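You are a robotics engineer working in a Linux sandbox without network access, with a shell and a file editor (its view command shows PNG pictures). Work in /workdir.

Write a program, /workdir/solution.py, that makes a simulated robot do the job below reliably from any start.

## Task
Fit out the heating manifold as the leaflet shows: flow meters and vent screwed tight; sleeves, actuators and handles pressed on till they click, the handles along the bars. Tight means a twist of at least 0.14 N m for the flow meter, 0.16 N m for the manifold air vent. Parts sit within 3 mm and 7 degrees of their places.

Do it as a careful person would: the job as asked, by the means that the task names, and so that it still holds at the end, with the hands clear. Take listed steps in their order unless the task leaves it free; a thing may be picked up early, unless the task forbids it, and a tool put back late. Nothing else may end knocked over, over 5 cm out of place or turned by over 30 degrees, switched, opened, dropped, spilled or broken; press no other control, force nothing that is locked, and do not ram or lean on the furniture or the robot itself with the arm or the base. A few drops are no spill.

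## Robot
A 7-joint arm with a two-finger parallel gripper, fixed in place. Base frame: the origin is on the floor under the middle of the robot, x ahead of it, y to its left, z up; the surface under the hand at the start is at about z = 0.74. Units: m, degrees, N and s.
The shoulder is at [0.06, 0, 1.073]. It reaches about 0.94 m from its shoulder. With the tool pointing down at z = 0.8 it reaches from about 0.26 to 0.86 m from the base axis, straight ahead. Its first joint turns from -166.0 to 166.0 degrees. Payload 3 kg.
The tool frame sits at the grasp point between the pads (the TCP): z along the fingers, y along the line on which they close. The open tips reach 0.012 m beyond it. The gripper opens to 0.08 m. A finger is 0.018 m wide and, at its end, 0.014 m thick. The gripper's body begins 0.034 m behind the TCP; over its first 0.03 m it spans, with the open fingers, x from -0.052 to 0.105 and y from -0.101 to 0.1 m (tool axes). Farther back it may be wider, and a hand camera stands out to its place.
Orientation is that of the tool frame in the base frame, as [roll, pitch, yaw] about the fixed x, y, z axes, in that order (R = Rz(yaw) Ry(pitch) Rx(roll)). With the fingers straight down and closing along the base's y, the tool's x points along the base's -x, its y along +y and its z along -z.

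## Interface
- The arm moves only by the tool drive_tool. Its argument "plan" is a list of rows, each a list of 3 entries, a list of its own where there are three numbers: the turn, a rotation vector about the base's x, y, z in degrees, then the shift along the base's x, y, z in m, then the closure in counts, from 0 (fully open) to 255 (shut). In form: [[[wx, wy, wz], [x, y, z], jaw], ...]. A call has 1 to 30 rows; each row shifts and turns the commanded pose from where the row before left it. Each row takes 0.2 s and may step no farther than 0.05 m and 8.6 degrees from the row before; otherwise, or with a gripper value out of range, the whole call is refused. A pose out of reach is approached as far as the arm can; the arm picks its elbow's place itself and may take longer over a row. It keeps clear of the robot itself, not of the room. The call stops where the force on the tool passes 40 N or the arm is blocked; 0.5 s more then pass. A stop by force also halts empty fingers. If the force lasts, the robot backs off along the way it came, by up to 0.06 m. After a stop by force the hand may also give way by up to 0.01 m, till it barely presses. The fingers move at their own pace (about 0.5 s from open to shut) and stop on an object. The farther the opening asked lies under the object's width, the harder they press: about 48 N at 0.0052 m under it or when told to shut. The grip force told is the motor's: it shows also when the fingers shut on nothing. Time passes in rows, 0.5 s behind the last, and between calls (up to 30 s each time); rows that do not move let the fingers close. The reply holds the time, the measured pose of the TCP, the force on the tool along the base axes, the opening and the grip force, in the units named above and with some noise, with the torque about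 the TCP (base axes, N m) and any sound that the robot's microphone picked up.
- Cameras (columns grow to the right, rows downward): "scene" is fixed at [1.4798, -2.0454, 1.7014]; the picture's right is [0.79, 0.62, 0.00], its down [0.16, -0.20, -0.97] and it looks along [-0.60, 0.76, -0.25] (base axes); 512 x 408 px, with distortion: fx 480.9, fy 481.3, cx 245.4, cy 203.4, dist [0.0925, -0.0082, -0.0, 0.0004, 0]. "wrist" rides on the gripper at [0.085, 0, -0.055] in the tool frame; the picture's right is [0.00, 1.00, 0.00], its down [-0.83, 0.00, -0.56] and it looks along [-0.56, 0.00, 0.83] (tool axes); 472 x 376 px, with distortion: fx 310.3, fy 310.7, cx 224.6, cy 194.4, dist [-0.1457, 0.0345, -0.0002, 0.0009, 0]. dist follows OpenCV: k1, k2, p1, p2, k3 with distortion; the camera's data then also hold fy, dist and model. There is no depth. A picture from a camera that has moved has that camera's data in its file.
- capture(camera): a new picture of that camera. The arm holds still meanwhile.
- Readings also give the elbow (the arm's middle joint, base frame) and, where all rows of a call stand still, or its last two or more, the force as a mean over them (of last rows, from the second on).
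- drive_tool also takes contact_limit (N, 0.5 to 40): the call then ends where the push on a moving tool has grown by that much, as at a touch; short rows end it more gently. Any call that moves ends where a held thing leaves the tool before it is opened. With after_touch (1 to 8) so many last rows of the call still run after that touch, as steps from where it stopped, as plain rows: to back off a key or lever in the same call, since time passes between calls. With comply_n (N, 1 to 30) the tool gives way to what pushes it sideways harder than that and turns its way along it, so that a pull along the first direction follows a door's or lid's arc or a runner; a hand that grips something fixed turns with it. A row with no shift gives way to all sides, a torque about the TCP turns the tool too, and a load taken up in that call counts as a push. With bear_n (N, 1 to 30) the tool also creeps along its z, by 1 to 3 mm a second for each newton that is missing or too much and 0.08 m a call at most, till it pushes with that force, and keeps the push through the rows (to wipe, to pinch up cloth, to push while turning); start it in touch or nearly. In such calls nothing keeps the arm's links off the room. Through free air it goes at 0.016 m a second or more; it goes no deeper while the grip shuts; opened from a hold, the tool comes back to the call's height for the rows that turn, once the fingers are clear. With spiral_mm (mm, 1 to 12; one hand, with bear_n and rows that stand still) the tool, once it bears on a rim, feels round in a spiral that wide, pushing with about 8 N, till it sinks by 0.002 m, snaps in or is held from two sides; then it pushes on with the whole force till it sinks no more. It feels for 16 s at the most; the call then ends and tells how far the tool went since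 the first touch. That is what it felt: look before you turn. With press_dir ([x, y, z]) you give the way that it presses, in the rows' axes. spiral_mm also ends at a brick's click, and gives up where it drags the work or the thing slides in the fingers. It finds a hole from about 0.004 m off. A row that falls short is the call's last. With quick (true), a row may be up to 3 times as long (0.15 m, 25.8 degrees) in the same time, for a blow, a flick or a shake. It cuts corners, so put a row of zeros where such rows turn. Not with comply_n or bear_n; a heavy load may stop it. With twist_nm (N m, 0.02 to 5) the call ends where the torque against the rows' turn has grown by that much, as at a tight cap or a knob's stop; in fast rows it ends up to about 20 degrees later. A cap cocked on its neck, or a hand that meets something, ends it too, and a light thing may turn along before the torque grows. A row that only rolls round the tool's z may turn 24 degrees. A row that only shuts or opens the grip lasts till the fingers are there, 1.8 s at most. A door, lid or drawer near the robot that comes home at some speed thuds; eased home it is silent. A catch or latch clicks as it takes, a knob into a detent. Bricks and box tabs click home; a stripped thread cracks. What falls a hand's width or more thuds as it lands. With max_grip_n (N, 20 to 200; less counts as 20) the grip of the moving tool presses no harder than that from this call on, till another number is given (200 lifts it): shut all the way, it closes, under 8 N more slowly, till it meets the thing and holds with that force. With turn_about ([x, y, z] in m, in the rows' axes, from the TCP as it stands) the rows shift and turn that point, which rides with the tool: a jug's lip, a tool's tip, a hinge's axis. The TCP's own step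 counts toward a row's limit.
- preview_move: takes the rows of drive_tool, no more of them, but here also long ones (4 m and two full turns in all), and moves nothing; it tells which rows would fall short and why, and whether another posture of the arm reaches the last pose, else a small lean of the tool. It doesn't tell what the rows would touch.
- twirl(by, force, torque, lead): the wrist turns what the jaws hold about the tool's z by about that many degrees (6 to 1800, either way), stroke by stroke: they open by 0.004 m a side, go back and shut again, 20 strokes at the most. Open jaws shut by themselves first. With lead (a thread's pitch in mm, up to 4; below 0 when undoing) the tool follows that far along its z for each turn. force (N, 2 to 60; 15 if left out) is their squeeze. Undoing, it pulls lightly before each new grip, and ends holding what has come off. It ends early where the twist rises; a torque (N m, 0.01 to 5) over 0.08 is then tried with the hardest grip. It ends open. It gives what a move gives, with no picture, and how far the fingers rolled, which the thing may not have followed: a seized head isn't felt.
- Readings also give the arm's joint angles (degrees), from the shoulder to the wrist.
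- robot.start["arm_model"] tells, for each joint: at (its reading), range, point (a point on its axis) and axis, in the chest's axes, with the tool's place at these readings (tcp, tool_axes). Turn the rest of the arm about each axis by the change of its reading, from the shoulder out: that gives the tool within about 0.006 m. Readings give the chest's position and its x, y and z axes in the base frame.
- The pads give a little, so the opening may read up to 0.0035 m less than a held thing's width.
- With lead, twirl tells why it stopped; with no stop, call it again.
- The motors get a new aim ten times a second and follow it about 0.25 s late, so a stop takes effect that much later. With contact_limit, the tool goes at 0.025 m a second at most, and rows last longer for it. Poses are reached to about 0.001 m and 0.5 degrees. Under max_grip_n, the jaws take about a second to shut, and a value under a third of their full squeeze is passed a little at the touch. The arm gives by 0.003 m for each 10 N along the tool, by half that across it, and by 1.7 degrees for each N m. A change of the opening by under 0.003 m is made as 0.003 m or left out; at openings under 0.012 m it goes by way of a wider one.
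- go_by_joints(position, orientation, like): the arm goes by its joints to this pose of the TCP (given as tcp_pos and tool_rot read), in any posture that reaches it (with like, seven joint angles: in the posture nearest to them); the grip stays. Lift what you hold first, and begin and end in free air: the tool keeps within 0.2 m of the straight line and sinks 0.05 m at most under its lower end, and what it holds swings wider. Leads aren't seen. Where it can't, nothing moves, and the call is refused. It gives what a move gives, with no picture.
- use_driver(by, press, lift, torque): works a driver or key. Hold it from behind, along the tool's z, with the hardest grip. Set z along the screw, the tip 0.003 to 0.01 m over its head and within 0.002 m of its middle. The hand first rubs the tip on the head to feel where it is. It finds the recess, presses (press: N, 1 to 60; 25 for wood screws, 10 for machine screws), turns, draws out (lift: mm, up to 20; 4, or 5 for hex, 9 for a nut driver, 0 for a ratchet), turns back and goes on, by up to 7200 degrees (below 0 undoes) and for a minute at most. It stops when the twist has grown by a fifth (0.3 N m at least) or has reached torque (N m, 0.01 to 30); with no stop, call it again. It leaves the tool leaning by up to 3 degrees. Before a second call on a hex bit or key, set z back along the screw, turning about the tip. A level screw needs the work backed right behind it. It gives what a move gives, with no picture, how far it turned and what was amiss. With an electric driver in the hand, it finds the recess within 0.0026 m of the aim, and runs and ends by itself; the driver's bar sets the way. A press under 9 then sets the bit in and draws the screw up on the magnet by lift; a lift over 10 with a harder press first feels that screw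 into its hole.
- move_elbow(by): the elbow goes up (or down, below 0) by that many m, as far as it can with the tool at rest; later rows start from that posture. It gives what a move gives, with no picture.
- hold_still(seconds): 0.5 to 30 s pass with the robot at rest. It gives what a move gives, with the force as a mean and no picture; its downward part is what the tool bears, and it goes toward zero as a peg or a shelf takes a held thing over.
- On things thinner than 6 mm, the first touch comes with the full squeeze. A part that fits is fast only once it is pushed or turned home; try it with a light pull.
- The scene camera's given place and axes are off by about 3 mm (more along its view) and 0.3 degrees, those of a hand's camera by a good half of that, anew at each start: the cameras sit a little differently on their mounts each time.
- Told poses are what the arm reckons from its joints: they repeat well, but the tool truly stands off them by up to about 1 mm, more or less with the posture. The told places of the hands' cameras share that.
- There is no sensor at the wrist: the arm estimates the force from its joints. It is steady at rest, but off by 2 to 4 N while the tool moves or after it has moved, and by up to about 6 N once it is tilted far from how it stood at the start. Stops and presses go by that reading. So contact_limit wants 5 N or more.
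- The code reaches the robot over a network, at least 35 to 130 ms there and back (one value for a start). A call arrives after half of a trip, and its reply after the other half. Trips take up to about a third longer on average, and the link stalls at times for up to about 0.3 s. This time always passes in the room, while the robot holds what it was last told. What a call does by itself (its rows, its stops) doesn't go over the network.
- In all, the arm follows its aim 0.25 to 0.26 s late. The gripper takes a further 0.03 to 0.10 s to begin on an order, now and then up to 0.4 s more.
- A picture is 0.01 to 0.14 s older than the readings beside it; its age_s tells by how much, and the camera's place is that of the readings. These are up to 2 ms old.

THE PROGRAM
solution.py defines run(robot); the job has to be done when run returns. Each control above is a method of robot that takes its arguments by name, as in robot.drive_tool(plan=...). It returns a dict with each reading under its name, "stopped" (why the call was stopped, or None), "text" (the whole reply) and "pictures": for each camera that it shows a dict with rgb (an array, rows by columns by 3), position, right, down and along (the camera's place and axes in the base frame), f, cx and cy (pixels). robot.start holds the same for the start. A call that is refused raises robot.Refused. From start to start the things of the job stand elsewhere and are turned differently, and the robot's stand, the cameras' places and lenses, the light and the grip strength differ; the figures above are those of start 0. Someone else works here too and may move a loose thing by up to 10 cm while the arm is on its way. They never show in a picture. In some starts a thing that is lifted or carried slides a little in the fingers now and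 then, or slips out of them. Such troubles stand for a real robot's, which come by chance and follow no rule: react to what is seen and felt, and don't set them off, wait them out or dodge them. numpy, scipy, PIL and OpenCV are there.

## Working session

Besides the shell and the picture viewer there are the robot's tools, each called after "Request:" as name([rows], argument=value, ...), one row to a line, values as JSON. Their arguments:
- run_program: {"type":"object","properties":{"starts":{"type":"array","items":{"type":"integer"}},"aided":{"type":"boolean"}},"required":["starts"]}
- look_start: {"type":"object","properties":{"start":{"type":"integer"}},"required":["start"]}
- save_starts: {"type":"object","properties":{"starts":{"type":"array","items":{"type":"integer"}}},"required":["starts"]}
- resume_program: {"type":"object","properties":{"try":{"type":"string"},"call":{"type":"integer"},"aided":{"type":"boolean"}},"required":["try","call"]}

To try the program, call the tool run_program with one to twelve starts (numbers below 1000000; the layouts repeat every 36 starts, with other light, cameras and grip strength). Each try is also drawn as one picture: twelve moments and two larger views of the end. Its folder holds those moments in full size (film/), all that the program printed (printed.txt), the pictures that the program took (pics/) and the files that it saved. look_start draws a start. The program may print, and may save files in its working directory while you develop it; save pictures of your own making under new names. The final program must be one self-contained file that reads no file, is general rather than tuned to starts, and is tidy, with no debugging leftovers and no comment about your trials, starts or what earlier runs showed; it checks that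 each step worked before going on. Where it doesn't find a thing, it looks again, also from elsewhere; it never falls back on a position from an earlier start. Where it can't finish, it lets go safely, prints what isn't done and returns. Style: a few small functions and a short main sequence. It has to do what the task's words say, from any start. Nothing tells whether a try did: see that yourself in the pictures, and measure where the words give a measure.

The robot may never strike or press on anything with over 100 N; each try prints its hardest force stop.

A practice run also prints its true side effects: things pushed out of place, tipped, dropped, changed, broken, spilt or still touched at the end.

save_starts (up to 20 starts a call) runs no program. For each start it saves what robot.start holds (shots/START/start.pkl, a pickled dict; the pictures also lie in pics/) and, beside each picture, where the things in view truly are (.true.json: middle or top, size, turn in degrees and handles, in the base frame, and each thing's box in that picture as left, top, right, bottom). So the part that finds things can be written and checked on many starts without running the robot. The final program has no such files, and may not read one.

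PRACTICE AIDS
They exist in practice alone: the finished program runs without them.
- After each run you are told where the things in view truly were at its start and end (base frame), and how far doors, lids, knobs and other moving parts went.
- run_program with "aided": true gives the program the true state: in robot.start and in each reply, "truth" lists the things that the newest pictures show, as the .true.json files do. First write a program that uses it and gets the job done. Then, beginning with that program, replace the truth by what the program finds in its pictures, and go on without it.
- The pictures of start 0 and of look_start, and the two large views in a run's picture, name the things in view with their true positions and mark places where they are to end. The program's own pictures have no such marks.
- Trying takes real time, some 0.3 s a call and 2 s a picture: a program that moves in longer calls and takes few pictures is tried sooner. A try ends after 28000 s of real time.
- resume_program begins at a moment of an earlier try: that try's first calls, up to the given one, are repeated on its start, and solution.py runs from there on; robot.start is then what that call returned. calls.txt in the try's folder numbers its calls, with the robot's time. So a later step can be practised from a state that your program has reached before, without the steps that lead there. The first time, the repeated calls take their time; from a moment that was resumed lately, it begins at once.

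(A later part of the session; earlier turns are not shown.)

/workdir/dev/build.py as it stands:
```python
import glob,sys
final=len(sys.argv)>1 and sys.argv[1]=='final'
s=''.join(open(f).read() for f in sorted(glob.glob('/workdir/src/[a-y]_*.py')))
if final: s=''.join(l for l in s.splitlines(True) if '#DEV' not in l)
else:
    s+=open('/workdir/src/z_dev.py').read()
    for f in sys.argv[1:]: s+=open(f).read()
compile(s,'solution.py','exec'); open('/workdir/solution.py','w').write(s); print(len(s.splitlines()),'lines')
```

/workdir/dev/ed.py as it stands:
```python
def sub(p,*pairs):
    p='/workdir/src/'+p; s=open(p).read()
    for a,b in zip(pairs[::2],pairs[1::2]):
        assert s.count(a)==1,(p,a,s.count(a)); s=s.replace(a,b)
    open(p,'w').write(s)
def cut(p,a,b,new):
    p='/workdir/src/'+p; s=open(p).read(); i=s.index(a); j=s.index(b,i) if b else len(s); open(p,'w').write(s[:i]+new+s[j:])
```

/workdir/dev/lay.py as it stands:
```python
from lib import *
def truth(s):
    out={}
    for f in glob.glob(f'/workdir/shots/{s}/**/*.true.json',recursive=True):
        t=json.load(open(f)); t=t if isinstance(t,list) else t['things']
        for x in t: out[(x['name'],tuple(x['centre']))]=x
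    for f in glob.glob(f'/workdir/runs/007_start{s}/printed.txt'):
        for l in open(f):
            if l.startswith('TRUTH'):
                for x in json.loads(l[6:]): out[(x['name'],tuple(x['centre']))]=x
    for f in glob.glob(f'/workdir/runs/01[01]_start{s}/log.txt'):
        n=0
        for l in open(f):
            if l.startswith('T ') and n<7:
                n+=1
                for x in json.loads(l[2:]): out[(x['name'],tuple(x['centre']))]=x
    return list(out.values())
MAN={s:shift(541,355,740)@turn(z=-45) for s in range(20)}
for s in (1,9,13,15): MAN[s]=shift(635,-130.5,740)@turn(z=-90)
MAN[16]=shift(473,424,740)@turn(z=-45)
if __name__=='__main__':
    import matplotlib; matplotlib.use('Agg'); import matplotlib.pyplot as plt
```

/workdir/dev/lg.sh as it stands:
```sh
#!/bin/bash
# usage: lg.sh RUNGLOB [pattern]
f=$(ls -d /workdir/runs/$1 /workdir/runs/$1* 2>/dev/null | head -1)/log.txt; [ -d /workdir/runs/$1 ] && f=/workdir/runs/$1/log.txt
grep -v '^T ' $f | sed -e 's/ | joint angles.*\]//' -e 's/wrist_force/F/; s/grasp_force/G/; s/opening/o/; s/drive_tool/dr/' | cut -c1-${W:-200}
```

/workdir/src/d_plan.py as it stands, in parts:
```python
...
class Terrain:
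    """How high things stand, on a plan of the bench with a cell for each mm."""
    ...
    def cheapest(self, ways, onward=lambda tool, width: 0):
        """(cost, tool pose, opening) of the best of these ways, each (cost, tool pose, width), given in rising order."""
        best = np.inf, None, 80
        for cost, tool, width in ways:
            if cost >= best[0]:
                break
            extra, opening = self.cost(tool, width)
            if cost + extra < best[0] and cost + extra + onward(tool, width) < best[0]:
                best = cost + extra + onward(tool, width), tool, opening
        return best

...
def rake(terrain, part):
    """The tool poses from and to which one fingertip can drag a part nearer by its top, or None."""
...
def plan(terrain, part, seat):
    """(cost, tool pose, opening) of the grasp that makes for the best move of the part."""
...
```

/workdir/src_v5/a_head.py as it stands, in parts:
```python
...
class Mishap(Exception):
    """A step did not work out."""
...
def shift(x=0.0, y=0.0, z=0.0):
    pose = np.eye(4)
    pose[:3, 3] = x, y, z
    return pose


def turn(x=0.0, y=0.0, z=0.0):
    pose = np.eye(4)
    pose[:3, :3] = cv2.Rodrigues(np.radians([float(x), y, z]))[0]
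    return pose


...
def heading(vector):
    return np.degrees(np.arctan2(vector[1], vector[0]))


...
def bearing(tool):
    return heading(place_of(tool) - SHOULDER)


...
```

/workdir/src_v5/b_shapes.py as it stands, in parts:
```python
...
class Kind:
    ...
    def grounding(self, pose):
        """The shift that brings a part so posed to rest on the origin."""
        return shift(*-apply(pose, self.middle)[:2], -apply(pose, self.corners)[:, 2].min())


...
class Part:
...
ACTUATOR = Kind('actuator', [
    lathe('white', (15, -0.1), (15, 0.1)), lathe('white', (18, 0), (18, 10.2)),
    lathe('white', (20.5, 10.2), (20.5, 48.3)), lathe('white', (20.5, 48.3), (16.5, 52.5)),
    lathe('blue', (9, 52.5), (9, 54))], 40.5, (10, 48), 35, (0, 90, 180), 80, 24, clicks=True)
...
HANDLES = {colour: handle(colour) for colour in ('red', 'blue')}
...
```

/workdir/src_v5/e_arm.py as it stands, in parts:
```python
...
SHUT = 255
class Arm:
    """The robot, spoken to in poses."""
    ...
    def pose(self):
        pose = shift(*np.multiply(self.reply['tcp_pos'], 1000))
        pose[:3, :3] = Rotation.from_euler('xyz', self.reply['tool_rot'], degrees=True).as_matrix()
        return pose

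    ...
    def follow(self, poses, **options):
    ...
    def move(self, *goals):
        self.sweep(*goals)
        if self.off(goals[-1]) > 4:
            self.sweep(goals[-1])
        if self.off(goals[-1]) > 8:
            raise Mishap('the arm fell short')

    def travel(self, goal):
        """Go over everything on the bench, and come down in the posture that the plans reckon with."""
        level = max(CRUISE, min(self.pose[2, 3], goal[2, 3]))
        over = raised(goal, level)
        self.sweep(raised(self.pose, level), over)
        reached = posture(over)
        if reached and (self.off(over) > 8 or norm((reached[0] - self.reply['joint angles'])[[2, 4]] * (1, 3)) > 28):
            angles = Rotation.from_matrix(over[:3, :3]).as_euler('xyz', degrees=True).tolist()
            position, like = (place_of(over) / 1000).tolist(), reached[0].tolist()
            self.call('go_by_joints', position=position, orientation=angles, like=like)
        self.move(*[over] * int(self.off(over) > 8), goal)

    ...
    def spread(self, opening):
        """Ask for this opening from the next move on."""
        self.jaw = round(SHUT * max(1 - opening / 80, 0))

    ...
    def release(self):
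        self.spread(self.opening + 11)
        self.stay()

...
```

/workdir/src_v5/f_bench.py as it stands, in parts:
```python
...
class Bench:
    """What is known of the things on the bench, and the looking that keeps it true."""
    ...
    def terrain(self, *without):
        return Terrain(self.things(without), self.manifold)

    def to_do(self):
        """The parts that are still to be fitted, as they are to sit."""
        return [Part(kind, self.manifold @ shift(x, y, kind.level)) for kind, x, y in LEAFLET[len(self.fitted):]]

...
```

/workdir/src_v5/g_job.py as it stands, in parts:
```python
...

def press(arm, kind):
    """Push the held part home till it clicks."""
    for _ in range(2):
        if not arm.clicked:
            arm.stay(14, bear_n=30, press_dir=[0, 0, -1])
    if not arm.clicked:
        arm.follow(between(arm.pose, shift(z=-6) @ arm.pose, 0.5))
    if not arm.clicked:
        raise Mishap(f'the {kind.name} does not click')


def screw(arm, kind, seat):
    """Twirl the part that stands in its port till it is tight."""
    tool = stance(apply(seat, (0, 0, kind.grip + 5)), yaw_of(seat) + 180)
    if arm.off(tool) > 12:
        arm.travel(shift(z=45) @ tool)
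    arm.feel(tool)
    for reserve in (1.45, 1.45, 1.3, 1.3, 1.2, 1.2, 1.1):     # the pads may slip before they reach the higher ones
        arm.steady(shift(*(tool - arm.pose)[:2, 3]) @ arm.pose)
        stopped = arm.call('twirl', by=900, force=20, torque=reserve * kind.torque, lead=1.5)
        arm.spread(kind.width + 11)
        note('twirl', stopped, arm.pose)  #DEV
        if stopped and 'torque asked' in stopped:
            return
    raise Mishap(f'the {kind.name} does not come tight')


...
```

```bash
cd /workdir; for s in 38 42 83; do echo "== $s"; W=260 dev/lg.sh 021_start$s | grep -B3 -A1 -E "^[0-9]+ dr.*passed its limit" | cut -c1-250; done; W=200 dev/lg.sh 021_start38 | grep -B4 MISHAP | cut -c1-170
```

```text
== 38
271 dr {'plan': 2} t=851.4 p=[356.5, 279.8, 820.5] r=[179.7, 0.3, -95.5] F: [0.9, 1.2, 1.7] | o: 0.0585 | G: 0.1
272 dr {'plan': 1} t=852.2 p=[356.7, 279.4, 820.1] r=[-179.9, 0.0, -95.0] F: [1.6, 0.5, 1.2] | o: 0.0585 | G: 0.1
273 dr {'plan': 12, 'contact_limit': 7} t=855.2 p=[356.6, 279.2, 775.5] r=[-179.9, 0.0, -95.0] F: [-0.5, 0.2, -1.3] | o: 0.0585 | G: 0.1
274 dr {'plan': 1, 'max_grip_n': 45} t=856.0 p=[356.2, 279.0, 775.7] r=[180.0, 0.0, -95.0] F: [0.7, 1.4, 0.2] | mean force: [-1.09, -0.93, 3.07] | o: 0.0411 | G: 42.1 | stopped in row 1: the force on the tool passed its limit at 40 N (the readings ar
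275 dr {'plan': 2} t=857.5 p=[356.7, 279.2, 781.3] r=[-179.9, 0.0, -95.0] F: [1.0, 0.5, -0.6] | o: 0.0411 | G: 42.1
== 42
# held 0.61 <455.4 516.5 826.5 y134.2 l1.5> before 0.59 slid 2.36 lean 1.58 | err [1.2, -1.3, 1.3] yaw -46.0 tilt 0
367 dr {'plan': 14, 'bear_n': 30, 'press_dir': [0, 0, -1]} t=1034.3 p=[453.8, 518.9, 841.0] r=[-179.8, 0.1, -45.6] F: [-10.4, -10.5, 29.4] | mean force: [-9.78, -9.84, 27.21] | o: 0.0189 | G: 43.6
368 dr {'plan': 14, 'bear_n': 30, 'press_dir': [0, 0, -1]} t=1037.7 p=[453.8, 518.9, 840.9] r=[-179.8, 0.1, -45.6] F: [-10.3, -10.6, 29.4] | mean force: [-10.49, -10.75, 29.84] | o: 0.0189 | G: 44.2
369 dr {'plan': 13} t=1040.2 p=[453.3, 518.4, 839.8] r=[-179.8, 0.1, -45.5] F: [-2.9, -3.8, 3.4] | o: 0.0189 | G: 44.3 | heard: snap | stopped in row 10: the force on the tool passed its limit at 42 N (the readings are from after the stop); the comma
370 dr {'plan': 1} t=1041.6 p=[453.3, 518.3, 839.7] r=[-179.8, 0.1, -45.6] F: [1.6, 0.1, -0.4] | mean force: [1.01, 0.04, -0.51] | o: 0.0299 | G: 0.0
== 83
# held 0.65 <454.1 518.6 825.6 y134.7 l0.3> before 0.65 slid 0.51 lean 0.20 | err [0.1, 0.7, 0.3] yaw -45.0 tilt 0
520 dr {'plan': 14, 'bear_n': 30, 'press_dir': [0, 0, -1]} t=1326.1 p=[455.0, 517.7, 839.3] r=[-179.9, 0.2, -45.4] F: [-8.9, -12.0, 29.6] | mean force: [-8.36, -11.16, 27.38] | o: 0.0192 | G: 39.7
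521 dr {'plan': 14, 'bear_n': 30, 'press_dir': [0, 0, -1]} t=1329.6 p=[455.0, 517.7, 839.3] r=[-179.9, 0.3, -45.4] F: [-8.9, -12.0, 29.9] | mean force: [-8.99, -11.98, 29.84] | o: 0.0192 | G: 40.2
522 dr {'plan': 13} t=1332.2 p=[454.6, 517.3, 838.8] r=[179.9, 0.3, -45.4] F: [-3.0, -2.4, 2.9] | o: 0.0192 | G: 40.1 | heard: snap | stopped in row 11: the force on the tool passed its limit at 42 N (the readings are from after the stop); the comman
523 dr {'plan': 1} t=1333.6 p=[454.5, 517.3, 838.7] r=[179.8, 0.2, -45.4] F: [-0.4, -0.2, 0.8] | mean force: [-0.48, -0.38, 1.09] | o: 0.0301 | G: 0.0
378 dr {'plan': 4} t=1044.6 p=[613.3, 140.9, 823.5] r=[179.9, -9.8, 169.5] F: [2.5, -1.2, 0.9] | o: 0.045 | G: 0.1
379 capture
# identify red handle 0:0.30 89:-0.62 179:-0.47 0:0.30 <604.9 127.5 740.0 y82.5 l0.0> | err [27.9, 21.5, -0.3] yaw -9.0 tilt 0
# exposure 1
# MISHAP the red handle is not where it was seen
```

```bash
cd /workdir; cat > dev/presses.py <<'E'
import re,glob,sys,os
import numpy as np
for d in sorted(sum([glob.glob('/workdir/runs/'+a) for a in sys.argv[1:]],[])):
    L=[l for l in open(d+'/log.txt') if l[0] not in 'T#']; out=[]; i=0
    while i<len(L):
        if "'bear_n': 30" in L[i]:
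            o=float(re.search(r'opening: ([\d.]+)',L[i]).group(1))*1000; k='A' if o>37 else 'S' if o>28 else 'H'; n=0
            while n<4 and 'snap' not in L[i+n] and 'click' not in L[i+n]: n+=1
            f=np.array(eval(re.search(r'wrist_force: (\[.*?\])',L[i]).group(1)))
            out.append('%s%s(%.0f,%.0f)'%(k,'' if n==0 else '!%d'%n,np.hypot(*f[:2]),f[2])); i+=min(n,2)
        i+=1
    print(os.path.basename(d)[:12],' '.join(out))
E
python3 dev/presses.py '01[4-7]_*' '021_*'; W=260 dev/lg.sh 021_start42 | grep -B8 "^367 " | cut -c1-200
```

```text
014_start0 S(8,30) S(10,32) S(10,29) A(9,29) A(11,29) A(8,30) H(10,29) H(10,28)
014_start1 
014_start16 
014_start4 S(10,29) S(10,30) S(7,29) A(7,28) A(9,28) A(13,31) H(14,29)
015_start1 S(13,30) S(12,29) S(14,30) A(14,30) A(8,28) A(12,30) H!2(14,30) H(11,30)
015_start11 S(11,30) S(11,31) S(9,30) A(12,29) A(13,29) A(12,30) H(10,28) H(10,30)
015_start16 
015_start6 S(16,32) S(14,30) A(14,29) A(15,29) A(15,28) H(16,29) H(13,30)
016_start16 S(11,30) S(10,30) S(11,29) A(14,29) A(13,31)
016_start4 S(9,30) S(8,28) S(10,32) A(10,30) A(11,29) A(12,28) H(10,29) H(12,30)
016_start8 S(11,31) S(12,30) S(11,29) A(10,28) A(13,28) A(11,29) H(13,30) H(10,30)
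016_start9 S(13,30) S(12,31) A(13,29) A(12,28) A(13,30) H(16,30) H(15,31)
017_start10 S(13,29) S(10,29) S(11,30) A(14,26) A(13,30) A(12,29) H(14,30) H(12,30)
017_start13 S(13,30) A(18,31) A(13,29) A(13,28) H(14,31) H(12,28)
017_start14 S(12,31) S(12,30) S(12,28) A(15,29) A(14,28)
017_start15 S(11,29) S(12,29) A(13,28) A(15,29) A(14,30) H(15,30) H(10,29)
017_start17 S(12,29) S(12,28) S(12,30) A(13,29) A(12,29) A(13,27) H!1(12,30)
017_start18 S(9,29) S(10,30) S(11,29) A(12,30) A(12,29) A(12,29) H(14,30) H(12,30)
017_start19 S(11,31) S(11,31) S(12,32) A(13,28) A(14,29) A(15,30) H(15,31) H(12,30)
017_start5 S(11,28) S(11,30) A(10,30) A(14,30) A(12,29) H(12,30) H(10,30)
021_start14 S(16,30) S(13,30) S(14,31) A(14,29) A(11,29) A(13,28) H(14,30) H(13,29)
021_start37 S(13,30) S(12,31) S(11,30) A(12,30) A(11,30) A(11,28) H(8,29) H(10,30)
021_start38 S(11,30) S(13,31) S(10,31) A(10,29) A(12,29) A(14,29) H(9,30) H(9,29)
021_start39 S(10,30) S(8,30) S(7,30) A(12,30) A(10,29) A(13,30) H(12,31) H(14,30)
021_start42 S(12,30) S(10,28) S(11,29) A(11,30) A(14,30) A(14,29) H!2(15,29) H(11,28)
021_start43 S(10,29) S(11,30) S(11,31) A(8,29) A(9,28) A(8,30) H(11,30) H(11,30)
021_start72 S(12,29) S(14,31) S(12,29) A(17,30) A(13,31) A(12,28) H(13,30) H(12,30)
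021_start83 S(12,30) S(12,30) S(10,30) A(10,30) A(12,28) A(11,28) H!2(15,30) H(11,29)
362 dr {'plan': 2} t=1019.3 p=[453.3, 518.4, 855.8] r=[179.9, -0.2, -45.5] F: [-0.2, -0.1, 0.1] | o: 0.0189 | G: 43.9
363 dr {'plan': 5, 'contact_limit': 7} t=1020.8 p=[453.8, 518.4, 846.5] r=[179.8, -0.2, -45.5] F: [-1.2, -0.2, -0.4] | o: 0.0189 | G: 44.2 | stopped in row 4: the force on the tool changed by as much 
# gap 6.22 [0.13, 0.31, 6.22]
364 dr {'plan': 3, 'bear_n': 12, 'spiral_mm': 4, 'press_dir': [0, 0, -1]} t=1027.1 p=[453.8, 518.0, 841.6] r=[-179.7, 0.0, -45.6] F: [-1.0, -0.7, -0.4] | mean force: [-1.14, 0.04, 7.88] | o: 0.0189 | 
365 dr {'plan': 2, 'contact_limit': 7} t=1028.2 p=[453.9, 518.2, 841.3] r=[-179.7, 0.0, -45.6] F: [-2.0, 0.2, 0.4] | o: 0.0189 | G: 44.1 | stopped in row 2: the force on the tool changed by as much as
# gap 1.02 [0.23, 0.11, 1.02]
366 capture
# held 0.61 <455.4 516.5 826.5 y134.2 l1.5> before 0.59 slid 2.36 lean 1.58 | err [1.2, -1.3, 1.3] yaw -46.0 tilt 0
367 dr {'plan': 14, 'bear_n': 30, 'press_dir': [0, 0, -1]} t=1034.3 p=[453.8, 518.9, 841.0] r=[-179.8, 0.1, -45.6] F: [-10.4, -10.5, 29.4] | mean force: [-9.78, -9.84, 27.21] | o: 0.0189 | G: 43.6
```

```bash
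cd /workdir; cat > dev/x_press.py <<'E'

def _run(robot):
    arm=Arm(robot); arm.jaw=SHUT
    inward=-turn(z=bearing(arm.pose))[:3,0]
    for k in range(16):
        f=np.array(arm.reply['wrist_force'])
        arm.follow([shift(*(-0.1*f[:2]*-1 if k else (0,0)),-1)@arm.pose]*3)
        if arm.clicked: break
E
python3 dev/build.py dev/x_press.py; grep -n -E "^36[4-8] " runs/021_start42/calls.txt
```

```text
1406 lines
364:364 1027.1 s drive_tool
365:365 1028.2 s drive_tool
366:366 1028.3 s capture
367:367 1034.3 s drive_tool
368:368 1037.7 s drive_tool
```

Request:
resume_program(try="021_start42", call=365)

```text
start 42: the program ran to its end; ended at 1046 s after 15 calls; force stops 0; side effects: hm blue handle is still touched; picture: runs/022_start42/film.png
truly, at the start (base frame, m): valve insert middle [0.26, 0.524, 0.761], turned 9.0 degrees; valve insert middle [0.327, 0.515, 0.761], turned 26.0 degrees; red thermometer middle [0.211, 0.667, 0.757], turned -8.0 degrees; blue thermometer middle [0.278, 0.658, 0.757], turned -8.0 degrees; valve actuator middle [0.74, 0.46, 0.767], turned -12.0 degrees; flow meter middle [0.202, 0.6, 0.777], turned -8.0 degrees; locking sleeve middle [0.695, 0.23, 0.755], turned -33.0 degrees; valve actuator middle [0.818, 0.321, 0.767], turned -10.0 degrees; flow meter middle [0.269, 0.591, 0.777], turned -8.0 degrees; locking sleeve middle [0.826, 0.229, 0.755], turned -41.0 degrees; valve actuator middle [0.918, 0.263, 0.767], turned -7.0 degrees; flow meter middle [0.336, 0.582, 0.777], turned -8.0 degrees; locking sleeve middle [0.74, 0.078, 0.755], turned -77.0 degrees; manifold air vent middle [0.345, 0.649, 0.778], turned -8.0 degrees; red butterfly handle middle [0.649, 0.166, 0.751], turned -9.0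 degrees; blue butterfly handle middle [0.734, 0.264, 0.751], turned -44.0 degrees
truly, at the end (base frame, m): red thermometer middle [0.425, 0.4, 0.831], turned 5.0 degrees; blue thermometer middle [0.499, 0.473, 0.831], turned 1.0 degrees; valve actuator middle [0.578, 0.394, 0.848], turned -85.0 degrees; locking sleeve middle [0.504, 0.32, 0.835], turned -27.0 degrees; valve actuator middle [0.539, 0.433, 0.848], turned -70.0 degrees; locking sleeve middle [0.465, 0.359, 0.835], turned 36.0 degrees; valve actuator middle [0.617, 0.355, 0.848], turned -18.0 degrees; locking sleeve middle [0.543, 0.282, 0.835], turned 2.0 degrees; manifold air vent middle [0.584, 0.241, 0.853], turned 12.0 degrees; red butterfly handle middle [0.649, 0.166, 0.751], turned -9.0 degrees; blue butterfly handle middle [0.454, 0.518, 0.835], turned -46.0 degrees; drilled parts board middle [0.269, 0.591, 0.749], turned -8.0 degrees; manifold leaflet middle [0.495, 0.799, 0.873], turned -33.0 degrees
real 64 s
```

```bash
cd /workdir; d=$(ls runs | tail -1); W=200 dev/lg.sh $d | sed -E 's/ t=[0-9.]+//; s/\| o:.*G: [0-9.]+//'
```

```text
1 dr {'plan': 3} p=[453.9, 518.3, 841.4] r=[-179.7, 0.0, -45.6] F: [-2.1, 0.2, 2.1] | mean force: [-2.14, 0.16, 1.96] 
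2 dr {'plan': 3} p=[453.9, 518.4, 841.3] r=[-179.7, 0.0, -45.6] F: [-2.6, -0.2, 3.9] | mean force: [-2.54, -0.31, 4.1] 
3 dr {'plan': 3} p=[453.8, 518.4, 841.3] r=[-179.7, 0.0, -45.6] F: [-3.2, -0.9, 6.0] | mean force: [-3.06, -0.99, 6.04] 
4 dr {'plan': 3} p=[453.8, 518.5, 841.3] r=[-179.8, 0.1, -45.6] F: [-0.7, -0.3, 7.2] | mean force: [-0.84, -0.19, 7.13] 
5 dr {'plan': 3} p=[453.7, 518.5, 841.3] r=[-179.8, 0.1, -45.6] F: [-0.9, -0.9, 8.9] | mean force: [-0.9, -0.9, 9.09] 
6 dr {'plan': 3} p=[453.7, 518.5, 841.2] r=[-179.8, 0.1, -45.6] F: [-1.3, -1.5, 11.0] | mean force: [-1.37, -1.6, 11.03] 
7 dr {'plan': 3} p=[453.8, 518.6, 841.2] r=[-179.8, 0.1, -45.6] F: [-2.0, -2.3, 12.9] | mean force: [-1.98, -2.37, 12.99] 
8 dr {'plan': 3} p=[453.8, 518.6, 841.2] r=[-179.8, 0.1, -45.6] F: [-2.6, -3.2, 14.8] | mean force: [-2.5, -3.12, 14.91] 
9 dr {'plan': 3} p=[453.7, 518.5, 841.2] r=[-179.7, 0.1, -45.6] F: [-1.1, -1.6, 15.7] | mean force: [-0.97, -1.52, 15.87] 
10 dr {'plan': 3} p=[453.7, 518.6, 841.1] r=[-179.7, 0.1, -45.6] F: [-1.5, -2.2, 17.8] | mean force: [-1.41, -2.17, 17.82] 
11 dr {'plan': 3} p=[453.7, 518.6, 841.1] r=[-179.6, 0.1, -45.6] F: [-1.8, -2.8, 19.6] | mean force: [-1.97, -2.96, 19.75] 
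12 dr {'plan': 3} p=[453.6, 518.5, 841.1] r=[-179.5, 0.1, -45.6] F: [-0.5, -1.6, 20.9] | mean force: [-0.52, -1.46, 20.74] 
13 dr {'plan': 3} p=[453.5, 518.6, 841.0] r=[-179.5, 0.1, -45.6] F: [-1.1, -2.2, 22.5] | mean force: [-0.95, -2.14, 22.56] 
14 dr {'plan': 3} p=[453.6, 518.6, 840.9] r=[-179.4, 0.1, -45.6] F: [-1.4, -3.0, 24.5] | mean force: [-1.5, -2.88, 24.52] 
15 dr {'plan': 3} p=[453.4, 517.9, 839.8] r=[-179.5, 0.1, -45.6] F: [-2.4, -1.1, 26.1] | mean force: [-2.6, -1.49, 26.07]  | heard: snap
```

```bash
cd /workdir/dev; grep -n "def press" -A12 ../src/g_job.py | head -14; python3 - <<'E'
from ed import *
cut('g_job.py','def press(arm, kind):','def screw(arm, kind, seat):','''def press(arm, kind):
    """Push the held part home by steps till it clicks, giving way to what pushes it sideways."""
    floor = arm.pose[2, 3] - 12
    for step in [3] * 9 + [6] * 8:
        if not arm.clicked and arm.pose[2, 3] > floor:
            sideways = 0.15 * np.array(arm.reply['wrist_force'][:2])
            arm.follow([shift(*sideways, -step) @ arm.pose] * 2)
    if not arm.clicked:
        raise Mishap(f'the {kind.name} does not click')


''')
E
cat > x_press.py <<'E'

def _run(robot):
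    arm=Arm(robot); arm.jaw=SHUT
    press(arm,HANDLES['blue']); arm.release(); arm.move(shift(z=25) @ arm.pose); arm.spread(80); arm.move(shift(z=45) @ arm.pose)
E
cd ..; python3 dev/build.py dev/x_press.py; cat runs/0[12]*/log.txt | grep -o "heard: [a-z ,]*" | sort | uniq -c; W=150 dev/lg.sh 021_start42 | grep -B3 "'bear_n': 30" | grep -E "gap|^[0-9]+ .*bear_n': 30" | cut -c1-60 | head -12
```

```text
124:def press(arm, kind):
125-    """Push the held part home till it clicks."""
126-    for _ in range(2):
127-        if not arm.clicked:
128-            arm.stay(14, bear_n=30, press_dir=[0, 0, -1])
129-    if not arm.clicked:
130-        arm.follow(between(arm.pose, shift(z=-6) @ arm.pose, 0.5))
131-    if not arm.clicked:
132-        raise Mishap(f'the {kind.name} does not click')
133-
134-
135-def screw(arm, kind, seat):
136-    """Twirl the part that stands in its port till it is tight."""
1402 lines
      1 heard: pop 
    212 heard: snap
     13 heard: snap 
      6 heard: thud
      5 heard: thud 
      1 heard: thud, thud
      1 heard: thud, thud, thud, thud
# gap 1.26 [0.23, -0.57, 1.26]
222 dr {'plan': 14, 'bear_n': 30, 'press_dir': [0, 0, -1]} t
# gap 1.66 [0.43, -0.08, 1.66]
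241 dr {'plan': 14, 'bear_n': 30, 'press_dir': [0, 0, -1]} t
# gap 1.12 [0.38, -0.14, 1.12]
257 dr {'plan': 14, 'bear_n': 30, 'press_dir': [0, 0, -1]} t
# gap 1.33 [-0.8, 1.57, 1.33]
278 dr {'plan': 14, 'bear_n': 30, 'press_dir': [0, 0, -1]} t
# gap 1.04 [0.75, -0.22, 1.04]
297 dr {'plan': 14, 'bear_n': 30, 'press_dir': [0, 0, -1]} t
# gap 1.00 [0.33, -0.07, 1.0]
313 dr {'plan': 14, 'bear_n': 30, 'press_dir': [0, 0, -1]} t
```

Request:
resume_program(try="021_start42", call=365)

```text
start 42: the program ran to its end; ended at 1039 s after 10 calls; force stops 0; side effects: none; picture: runs/023_start42/film.png
truly, at the start (base frame, m): valve insert middle [0.26, 0.524, 0.761], turned 9.0 degrees; valve insert middle [0.327, 0.515, 0.761], turned 26.0 degrees; red thermometer middle [0.211, 0.667, 0.757], turned -8.0 degrees; blue thermometer middle [0.278, 0.658, 0.757], turned -8.0 degrees; valve actuator middle [0.74, 0.46, 0.767], turned -12.0 degrees; flow meter middle [0.202, 0.6, 0.777], turned -8.0 degrees; locking sleeve middle [0.695, 0.23, 0.755], turned -33.0 degrees; valve actuator middle [0.818, 0.321, 0.767], turned -10.0 degrees; flow meter middle [0.269, 0.591, 0.777], turned -8.0 degrees; locking sleeve middle [0.826, 0.229, 0.755], turned -41.0 degrees; valve actuator middle [0.918, 0.263, 0.767], turned -7.0 degrees; flow meter middle [0.336, 0.582, 0.777], turned -8.0 degrees; locking sleeve middle [0.74, 0.078, 0.755], turned -77.0 degrees; manifold air vent middle [0.345, 0.649, 0.778], turned -8.0 degrees; red butterfly handle middle [0.649, 0.166, 0.751], turned -9.0 degrees; blue butterfly handle middle [0.734, 0.264, 0.751], turned -44.0 degrees
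truly, at the end (base frame, m): red thermometer middle [0.425, 0.4, 0.831], turned 5.0 degrees; blue thermometer middle [0.499, 0.473, 0.831], turned 1.0 degrees; valve actuator middle [0.578, 0.394, 0.848], turned -85.0 degrees; locking sleeve middle [0.504, 0.32, 0.835], turned -27.0 degrees; valve actuator middle [0.539, 0.433, 0.848], turned -70.0 degrees; locking sleeve middle [0.465, 0.359, 0.835], turned 36.0 degrees; valve actuator middle [0.617, 0.355, 0.848], turned -18.0 degrees; locking sleeve middle [0.543, 0.282, 0.835], turned 2.0 degrees; manifold air vent middle [0.584, 0.241, 0.853], turned 12.0 degrees; red butterfly handle middle [0.649, 0.166, 0.751], turned -9.0 degrees; blue butterfly handle middle [0.454, 0.518, 0.835], turned -46.0 degrees; drilled parts board middle [0.269, 0.591, 0.749], turned -8.0 degrees; manifold leaflet middle [0.495, 0.799, 0.873], turned -33.0 degrees
real 33 s
```

```bash
cd /workdir; d=$(ls runs | tail -1); W=200 dev/lg.sh $d | sed -E 's/ t=[0-9.]+//; s/\| mean force: \[[^]]*\]//'
```

```text
1 dr {'plan': 2} p=[453.9, 518.4, 841.3] r=[-179.7, 0.0, -45.6] F: [-3.3, -1.3, 5.3] | o: 0.0189 | G: 44.2
2 dr {'plan': 2} p=[453.8, 518.5, 841.3] r=[-179.8, 0.1, -45.6] F: [-2.3, -1.9, 10.5] | o: 0.0189 | G: 44.3
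3 dr {'plan': 2} p=[453.8, 518.5, 841.2] r=[-179.8, 0.1, -45.6] F: [-3.8, -4.0, 16.6] | o: 0.0189 | G: 43.7
4 dr {'plan': 2} p=[453.8, 518.5, 841.1] r=[-179.6, 0.1, -45.6] F: [-3.3, -3.6, 21.4] | o: 0.0189 | G: 44.1
5 dr {'plan': 2} p=[453.6, 518.3, 840.7] r=[-179.4, 0.1, -45.6] F: [-3.1, -3.8, 26.1] | o: 0.0189 | G: 44.0
6 dr {'plan': 2} p=[453.4, 518.2, 840.0] r=[-179.5, 0.1, -45.6] F: [-4.3, -6.4, 30.0] | o: 0.0189 | G: 43.9 | heard: snap
7 dr {'plan': 1} p=[453.4, 518.1, 839.9] r=[-179.5, 0.1, -45.6] F: [-1.3, -0.9, 0.5]  | o: 0.0299 | G: 0.1
8 dr {'plan': 1} p=[451.2, 516.3, 847.3] r=[-180.0, 0.2, -45.6] F: [-0.9, 0.1, -1.9] | o: 0.0299 | G: 0.0
9 dr {'plan': 1} p=[453.2, 518.0, 865.9] r=[-179.5, 0.1, -45.6] F: [0.0, 1.0, -0.7] | o: 0.0299 | G: 0.1
10 dr {'plan': 2} p=[452.8, 518.1, 911.2] r=[-179.4, 0.1, -45.6] F: [0.2, 0.0, -1.3] | o: 0.0799 | G: 0.1
```

```bash
cd /workdir; W=200 dev/lg.sh 021_start42 | grep -A3 -E "^(222|278|313) " | sed -E 's/ t=[0-9.]+//; s/\| mean force: \[[^]]*\]//' | cut -c1-150; cat runs/0[12]*/log.txt | grep -B2 "heard: pop" | cut -c1-200
```

```text
222 dr {'plan': 14, 'bear_n': 30, 'press_dir': [0, 0, -1]} p=[543.2, 281.6, 851.3] r=[-179.7, 0.2, -44.8] F: [-10.7, -6.3, 30.3]  | o: 0.032 | G: 44.4
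223 dr {'plan': 1} p=[543.1, 281.5, 851.3] r=[-179.6, 0.2, -44.7] F: [-1.1, 0.8, 0.2]  | o: 0.043 | G: 0.2
224 dr {'plan': 1} p=[543.0, 281.6, 862.6] r=[180.0, 0.7, -44.7] F: [-0.4, -1.5, 0.2] | o: 0.043 | G: 0.1
225 dr {'plan': 1} p=[543.4, 281.3, 876.1] r=[-179.6, 0.2, -44.7] F: [-0.4, 1.2, -2.2] | o: 0.043 | G: 0.0
--
278 dr {'plan': 14, 'bear_n': 30, 'press_dir': [0, 0, -1]} p=[615.0, 356.9, 855.3] r=[-179.9, -0.2, -50.8] F: [-10.8, -2.6, 30.0]  | o: 0.0403 | G: 44
279 dr {'plan': 1} p=[615.0, 356.9, 855.2] r=[-179.9, -0.2, -50.8] F: [-0.6, 0.7, 0.5]  | o: 0.0513 | G: 0.0
280 dr {'plan': 1} p=[615.2, 355.3, 863.8] r=[180.0, 0.3, -50.8] F: [-0.9, 1.2, -0.5] | o: 0.0513 | G: 0.1
281 dr {'plan': 1} p=[615.0, 356.6, 880.9] r=[-180.0, -0.2, -50.8] F: [-1.3, 0.8, -0.6] | o: 0.0513 | G: 0.1
--
313 dr {'plan': 14, 'bear_n': 30, 'press_dir': [0, 0, -1]} p=[538.6, 433.2, 855.0] r=[179.9, -9.7, -45.6] F: [-10.4, -9.0, 29.0]  | o: 0.041 | G: 43.8
314 dr {'plan': 1} p=[538.6, 433.2, 854.9] r=[-180.0, -9.7, -45.6] F: [-0.6, 0.3, -0.2]  | o: 0.052 | G: 0.0
315 dr {'plan': 1} p=[538.5, 433.2, 864.5] r=[-180.0, -9.7, -45.6] F: [-1.1, 0.1, 0.4] | o: 0.052 | G: 0.2
316 dr {'plan': 1} p=[538.5, 432.6, 879.7] r=[179.9, -9.7, -45.6] F: [-0.5, 0.8, -1.2] | o: 0.052 | G: 0.0
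171 drive_tool {'plan': 1, 'max_grip_n': 45} t=292.7 p=[377.0, 196.2, 773.7] r=[-179.9, 0.0, -99.8] wrist_force: [-1.2, 0.3, 2.0] | mean force: [-1.21, 0.23, 2.01] | opening: 0.041 | grasp_force: 38.4
172 drive_tool {'plan': 5} t=294.8 p=[377.9, 194.9, 970.4] r=[179.7, 0.1, -100.1] wrist_force: [0.1, 0.8, 0.0] | opening: 0.041 | grasp_force: 38.3 | joint angles: [-100.9, 32.0, 129.8, 156.2, -31.5, 
173 drive_tool {'plan': 12} t=298.0 p=[617.8, 357.2, 956.5] r=[179.9, 0.2, -39.3] wrist_force: [-1.8, 0.2, 1.3] | opening: 0.041 | grasp_force: 37.8 | joint angles: [-106.4, -37.0, 130.8, 97.6, 31.8, 
```

```bash
cd /workdir; rm -rf src_v6; cp -r src src_v6; python3 dev/build.py final; awk 'length>120{print FILENAME": "FNR": "length}' solution.py; grep -n -i -E "note\(|DEV|truth|open\(|trial|start [0-9]" solution.py; python3 -m pyflakes solution.py 2>&1 | head; python3 - <<'E'
import ast
t=ast.parse(open('/workdir/solution.py').read())
names=[n.id for n in ast.walk(t) if isinstance(n,ast.Name) and isinstance(n.ctx,ast.Load)]+[n.attr for n in ast.walk(t) if isinstance(n,ast.Attribute)]
for n in ast.walk(t):
    if isinstance(n,(ast.FunctionDef,ast.ClassDef)) and n.name not in names and not n.name.startswith('__'): print('unused',n.name)
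for n in t.body:
    if isinstance(n,ast.Assign):
        for x in ast.walk(n.targets[0]):
            if isinstance(x,ast.Name) and x.id not in names: print('unused',x.id)
print(sorted([(n.end_lineno-n.lineno+1,n.name) for n in ast.walk(t) if isinstance(n,ast.FunctionDef)])[-6:])
E
```

```text
1323 lines
solution.py: 637: 121
python3.13: No module named pyflakes
unused run
[(19, 'pattern'), (19, 'take'), (20, 'put'), (22, 'deliver'), (22, 'grasps'), (25, 'posture')]
```

```bash
cd /workdir; sed -n 637p solution.py; cd dev; python3 - <<'E'
from ed import *
sub('d_plan.py','"""(cost, tool pose, opening) of the best of these ways, each (cost, tool pose, width), given in rising order."""','"""(cost, tool pose, opening) of the best of these ways, each (cost, tool pose, width), the cheapest first."""')
E
cd ..; python3 dev/build.py final; awk 'length>120' solution.py | wc -l; cp solution.py final_v1.py
```

```text
        """(cost, tool pose, opening) of the best of these ways, each (cost, tool pose, width), given in rising order."""
1323 lines
0
```

Request:
run_program(starts=[20,21,22,23])

```text
start 20: the program ran to its end; ended at 1614 s after 641 calls; force stops 0; side effects: none; picture: runs/024_start20/film.png
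truly, at the start (base frame, m): valve insert middle [0.205, 0.589, 0.761], turned -38.0 degrees; valve insert middle [0.258, 0.547, 0.761], turned -21.0 degrees; valve insert middle [0.311, 0.505, 0.761], turned -4.0 degrees; red thermometer middle [0.289, 0.696, 0.757], turned -38.0 degrees; blue thermometer middle [0.342, 0.653, 0.757], turned -38.0 degrees; valve actuator middle [0.74, 0.459, 0.767], turned -26.0 degrees; flow meter middle [0.247, 0.642, 0.777], turned -38.0 degrees; locking sleeve middle [0.53, 0.187, 0.755], turned -46.0 degrees; valve actuator middle [0.736, 0.287, 0.767], turned -68.0 degrees; flow meter middle [0.3, 0.6, 0.777], turned -38.0 degrees; locking sleeve middle [0.647, 0.248, 0.755], turned -48.0 degrees; valve actuator middle [0.908, 0.173, 0.767], turned -29.0 degrees; flow meter middle [0.353, 0.558, 0.777], turned -38.0 degrees; locking sleeve middle [0.652, 0.077, 0.755], turned -20.0 degrees; manifold air vent middle [0.396, 0.611, 0.778], turned -38.0 degrees; red butterfly handle middle [0.594, 0.152, 0.751], turned -50.0 degrees
truly, at the end (base frame, m): valve insert middle [0.539, 0.433, 0.835], turned 3.0 degrees; red thermometer middle [0.289, 0.696, 0.757], turned -38.0 degrees; blue thermometer middle [0.342, 0.653, 0.757], turned -38.0 degrees; valve actuator middle [0.754, 0.612, 0.761], turned -27.0 degrees; flow meter middle [0.543, 0.282, 0.851], turned -16.0 degrees; locking sleeve middle [0.504, 0.32, 0.835], turned 27.0 degrees; valve actuator middle [0.578, 0.394, 0.848], turned 26.0 degrees; flow meter middle [0.504, 0.32, 0.851], turned -16.0 degrees; locking sleeve middle [0.465, 0.359, 0.835], turned 127.0 degrees; valve actuator middle [0.617, 0.355, 0.848], turned -45.0 degrees; flow meter middle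 [0.465, 0.359, 0.851], turned -3.0 degrees; locking sleeve middle [0.543, 0.282, 0.835], turned 63.0 degrees; manifold air vent middle [0.584, 0.241, 0.853], turned -9.0 degrees; red butterfly handle middle [0.594, 0.152, 0.751], turned -50.0 degrees; blue butterfly handle middle [0.75, 0.041, 0.751], turned -62.0 degrees; manifold leaflet middle [0.546, 0.774, 0.873], turned -47.0 degrees
Looking again, as stopped in row 10: the held thing left the tool; the commanded pose is now the measured one.
Looking again, as there is no room to take the actuator.
Looking again, as there is no room to take the actuator.
Looking again, as there is no room to take the actuator.
Looking again, as there is no room to take the actuator.
Looking again, as there is no room to take the actuator.
Looking again, as there is no room to take the actuator.
Looking again, as there is no room to take the actuator.
Not fitted: actuator, blue thermometer, red thermometer, blue handle, red handle

start 21: the program ran to its end; ended at 1182 s after 431 calls; force stops 0; side effects: none; picture: runs/024_start21/film.png
truly, at the start (base frame, m): red thermometer middle [0.231, 0.562, 0.757], turned -20.0 degrees; blue thermometer middle [0.295, 0.539, 0.757], turned -20.0 degrees; valve actuator middle [0.768, 0.42, 0.767], turned -15.0 degrees; flow meter middle [0.207, 0.498, 0.777], turned -20.0 degrees; locking sleeve middle [0.68, 0.275, 0.755], turned -67.0 degrees; valve actuator middle [0.819, 0.355, 0.767], turned -76.0 degrees; flow meter middle [0.271, 0.475, 0.777], turned -20.0 degrees; locking sleeve middle [0.743, 0.333, 0.755], turned -7.0 degrees; valve actuator middle [0.818, 0.236, 0.767], turned -36.0 degrees; flow meter middle [0.335, 0.452, 0.777], turned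 -20.0 degrees; locking sleeve middle [0.724, 0.14, 0.755], turned -8.0 degrees; red butterfly handle middle [0.601, 0.117, 0.751], turned -14.0 degrees; blue butterfly handle middle [0.827, 0.149, 0.751], turned -48.0 degrees
truly, at the end (base frame, m): red thermometer middle [0.425, 0.4, 0.831], turned -1.0 degrees; blue thermometer middle [0.498, 0.473, 0.831], turned 2.0 degrees; valve actuator middle [0.539, 0.433, 0.848], turned -81.0 degrees; locking sleeve middle [0.465, 0.359, 0.835], turned 89.0 degrees; valve actuator middle [0.617, 0.355, 0.848], turned -81.0 degrees; locking sleeve middle [0.543, 0.281, 0.835], turned 80.0 degrees; valve actuator middle [0.578, 0.394, 0.848], turned 26.0 degrees; locking sleeve middle [0.504, 0.32, 0.835], turned 64.0 degrees; manifold air vent middle [0.584, 0.24, 0.853], turned 3.0 degrees; red butterfly handle middle [0.38, 0.444, 0.835], turned 135.0 degrees; blue butterfly handle middle [0.454, 0.518, 0.835], turned -45.0 degrees; drilled parts board middle [0.271, 0.475, 0.749], turned -20.0 degrees; manifold leaflet middle [0.587, 0.706, 0.873], turned -31.0 degrees
Looking again, as the actuator is not where it was seen.
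The manifold is fitted out.

start 22: the program ran to its end; ended at 996 s after 374 calls; force stops 0; side effects: none; picture: runs/024_start22/film.png
truly, at the start (base frame, m): valve insert middle [0.237, 0.571, 0.761], turned -43.0 degrees; valve insert middle [0.286, 0.525, 0.761], turned -26.0 degrees; valve insert middle [0.336, 0.478, 0.761], turned -9.0 degrees; red thermometer middle [0.331, 0.67, 0.757], turned -43.0 degrees; blue thermometer middle [0.38, 0.623, 0.757], turned -43.0 degrees; valve actuator middle [0.713, 0.333, 0.767], turned -70.0 degrees; flow meter middle [0.284, 0.621, 0.777], turned -43.0 degrees; locking sleeve middle [0.693, 0.196, 0.755], turned -45.0 degrees; valve actuator middle [0.807, 0.337, 0.767], turned -74.0 degrees; flow meter middle [0.333, 0.574, 0.777], turned -43.0 degrees; locking sleeve middle [0.748, 0.167, 0.755], turned -58.0 degrees; valve actuator middle [0.817, 0.19, 0.767], turned -36.0 degrees; flow meter middle [0.382, 0.527, 0.777], turned -43.0 degrees; locking sleeve middle [0.781, 0.11, 0.755], turned -14.0 degrees; manifold air vent middle [0.429, 0.576, 0.778], turned -43.0 degrees; red butterfly handle middle [0.639, 0.128, 0.751], turned -56.0 degrees
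truly, at the end (base frame, m): red thermometer middle [0.425, 0.399, 0.831], turned -29.0 degrees; blue thermometer middle [0.499, 0.473, 0.831], turned 1.0 degrees; valve actuator middle [0.617, 0.355, 0.848], turned 12.0 degrees; locking sleeve middle [0.465, 0.359, 0.835], turned -17.0 degrees; valve actuator middle [0.539, 0.433, 0.848], turned -152.0 degrees; locking sleeve middle [0.504, 0.32, 0.835], turned 51.0 degrees; valve actuator middle [0.578, 0.394, 0.848], turned 46.0 degrees; locking sleeve middle [0.543, 0.281, 0.835], turned 70.0 degrees; manifold air vent middle [0.584, 0.24, 0.853], turned -11.0 degrees; red butterfly handle middle [0.38, 0.444, 0.835], turned -45.0 degrees; blue butterfly handle middle [0.454, 0.518, 0.835], turned -46.0 degrees; drilled parts board middle [0.333, 0.574, 0.749], turned -44.0 degrees; manifold leaflet middle [0.448, 0.83, 0.873], turned -38.0 degrees
The manifold is fitted out.

start 23: the program ran to its end; ended at 1114 s after 428 calls; force stops 0; side effects: none; picture: runs/024_start23/film.png
truly, at the start (base frame, m): valve insert middle [0.281, 0.456, 0.761], turned 3.0 degrees; valve actuator middle [0.758, 0.389, 0.767], turned -74.0 degrees; flow meter middle [0.2, 0.584, 0.777], turned -31.0 degrees; locking sleeve middle [0.685, 0.198, 0.755], turned -41.0 degrees; valve actuator middle [0.827, 0.355, 0.767], turned -52.0 degrees; locking sleeve middle [0.609, 0.181, 0.755], turned -25.0 degrees; valve actuator middle [0.807, 0.226, 0.767], turned -65.0 degrees; flow meter middle [0.317, 0.514, 0.777], turned -31.0 degrees; locking sleeve middle [0.817, 0.133, 0.755], turned -20.0 degrees; manifold air vent middle [0.352, 0.572, 0.778], turned -31.0 degrees; red butterfly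 handle middle [0.728, 0.271, 0.751], turned -9.0 degrees; blue butterfly handle middle [0.612, 0.015, 0.751], turned -59.0 degrees
truly, at the end (base frame, m): red thermometer middle [0.425, 0.4, 0.831], turned -17.0 degrees; blue thermometer middle [0.499, 0.473, 0.831], turned -15.0 degrees; valve actuator middle [0.539, 0.433, 0.848], turned -11.0 degrees; locking sleeve middle [0.504, 0.32, 0.835], turned -17.0 degrees; valve actuator middle [0.617, 0.355, 0.848], turned -74.0 degrees; locking sleeve middle [0.465, 0.359, 0.835], turned 133.0 degrees; valve actuator middle [0.578, 0.394, 0.848], turned 7.0 degrees; locking sleeve middle [0.543, 0.282, 0.835], turned 52.0 degrees; manifold air vent middle [0.584, 0.241, 0.853], turned 3.0 degrees; red butterfly handle middle [0.38, 0.444, 0.835], turned 135.0 degrees; blue butterfly handle middle [0.454, 0.518, 0.835], turned -45.0 degrees; drilled parts board middle [0.258, 0.549, 0.749], turned -31.0 degrees; manifold leaflet middle [0.578, 0.755, 0.873], turned -44.0 degrees
The manifold is fitted out.
```

View /workdir/runs/024_start20/film.png

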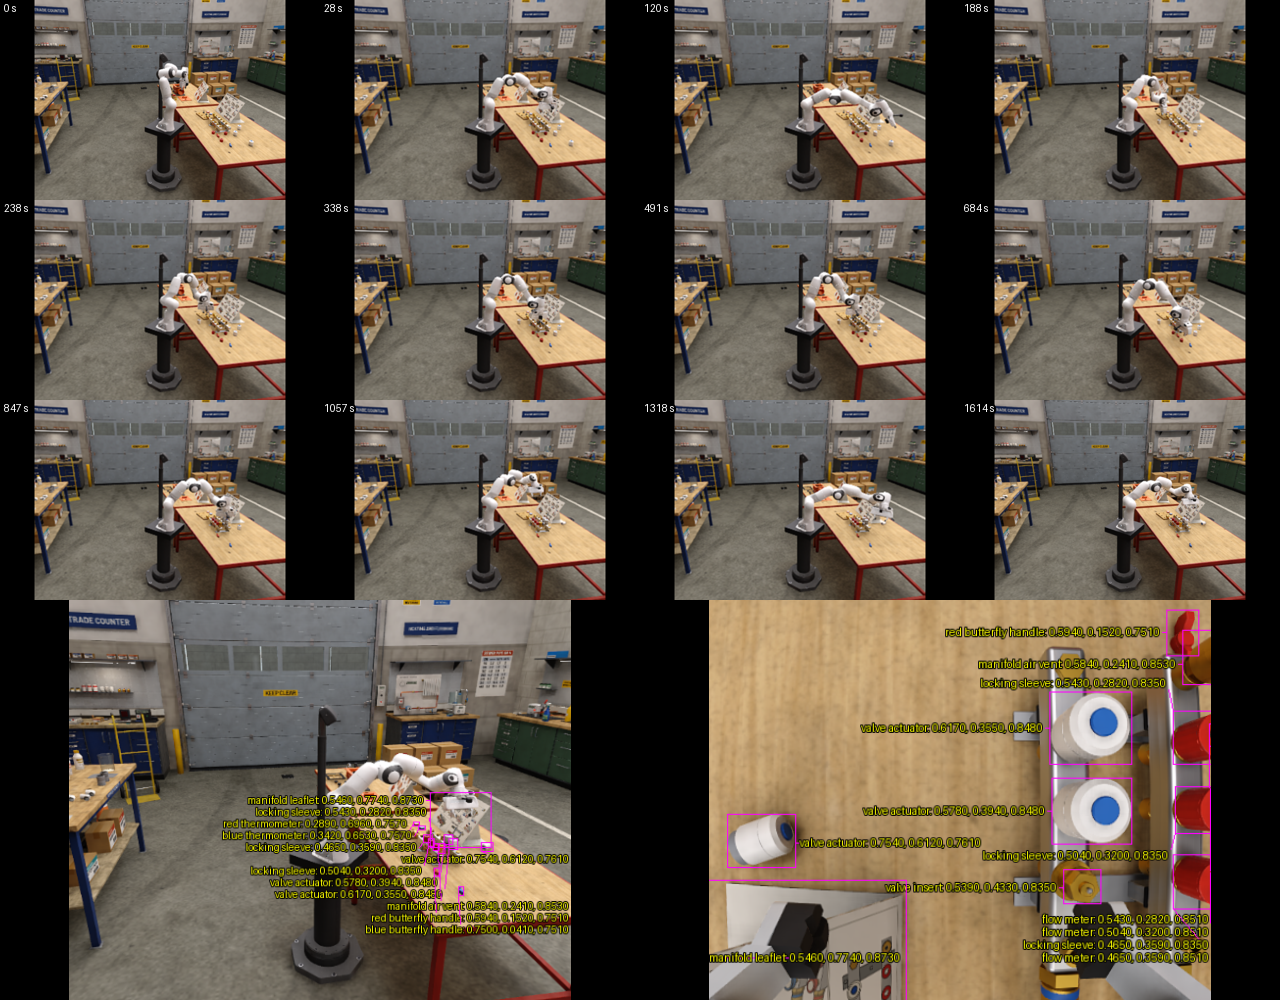

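```bash
cd /workdir; ls runs/024_start20/pics | wc -l; awk '{print $4}' runs/024_start20/calls.txt | tr '\n' ' ' | sed 's/drive_tool/d/g; s/capture/C/g; s/go_by_joints/j/g; s/twirl/T/g; s/ //g'; echo; cd dev; cat > far.py <<'E'
from tplan import *
j=Bench(None); j.manifold=shift(541.3,357.2,740)@turn(z=-45.1); j.fitted=j.to_do()[:12]
for yaw in (-27,63,153,243):
    a=turn(z=yaw)@turn(x=90)
    p=Part(ACTUATOR,shift(754,612,740)@ACTUATOR.grounding(a)@a); j.loose=[p]
    print(yaw,heading(p.pose[:,2]),plan(Terrain([],j.manifold),p,None)[0],rake(j.terrain(p),p) is not None,rake(Terrain([],j.manifold),p) is not None)
E
python3 far.py
```

```text
296
ddCddCddCddCdjdCddCddCddCddCddCddCdjdCdddddddCdddddddddCddddddCdddddCdjdCdddddCddddddddCddCddddddddCdddddCddCdddddCddddddddTTddddCddddddCddddTddTddddCddddddCddddTTddddCdddddCdddddTdddTddddCddddddCdddddddddddCdddddCdddddddddddCdddddCdddddddddddjdCdddddCdddddddddddjdCddddddddCdddddddddddddddjdCddddddddddjdCddCddCddCddCddddCddCddCddCddCddddCddCddCddCddCddCddCddCddCddCddCddCddCddddCdjdCddCddCddCddCdjdCddCdjdCddCddCddCddCddddCddCddCddCddCddCddCddCddCddCddCddCddCddCddCddCddCddCddCddCddCddCddCddCddCddCddCddCddCddCddCdjdCdjdCddCddCddCddCddCddddCddCddCddCddCddddCddCddCddCddCddCdjdCddCdjdCddCddCddCddCddddCddCddCddCddCddCddCddCddCddCddCddCddCdd
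-27 -117.0 inf False True
63 -27.000000000000004 inf False True
153 63.0 inf False True
243 153.0 inf False True
```

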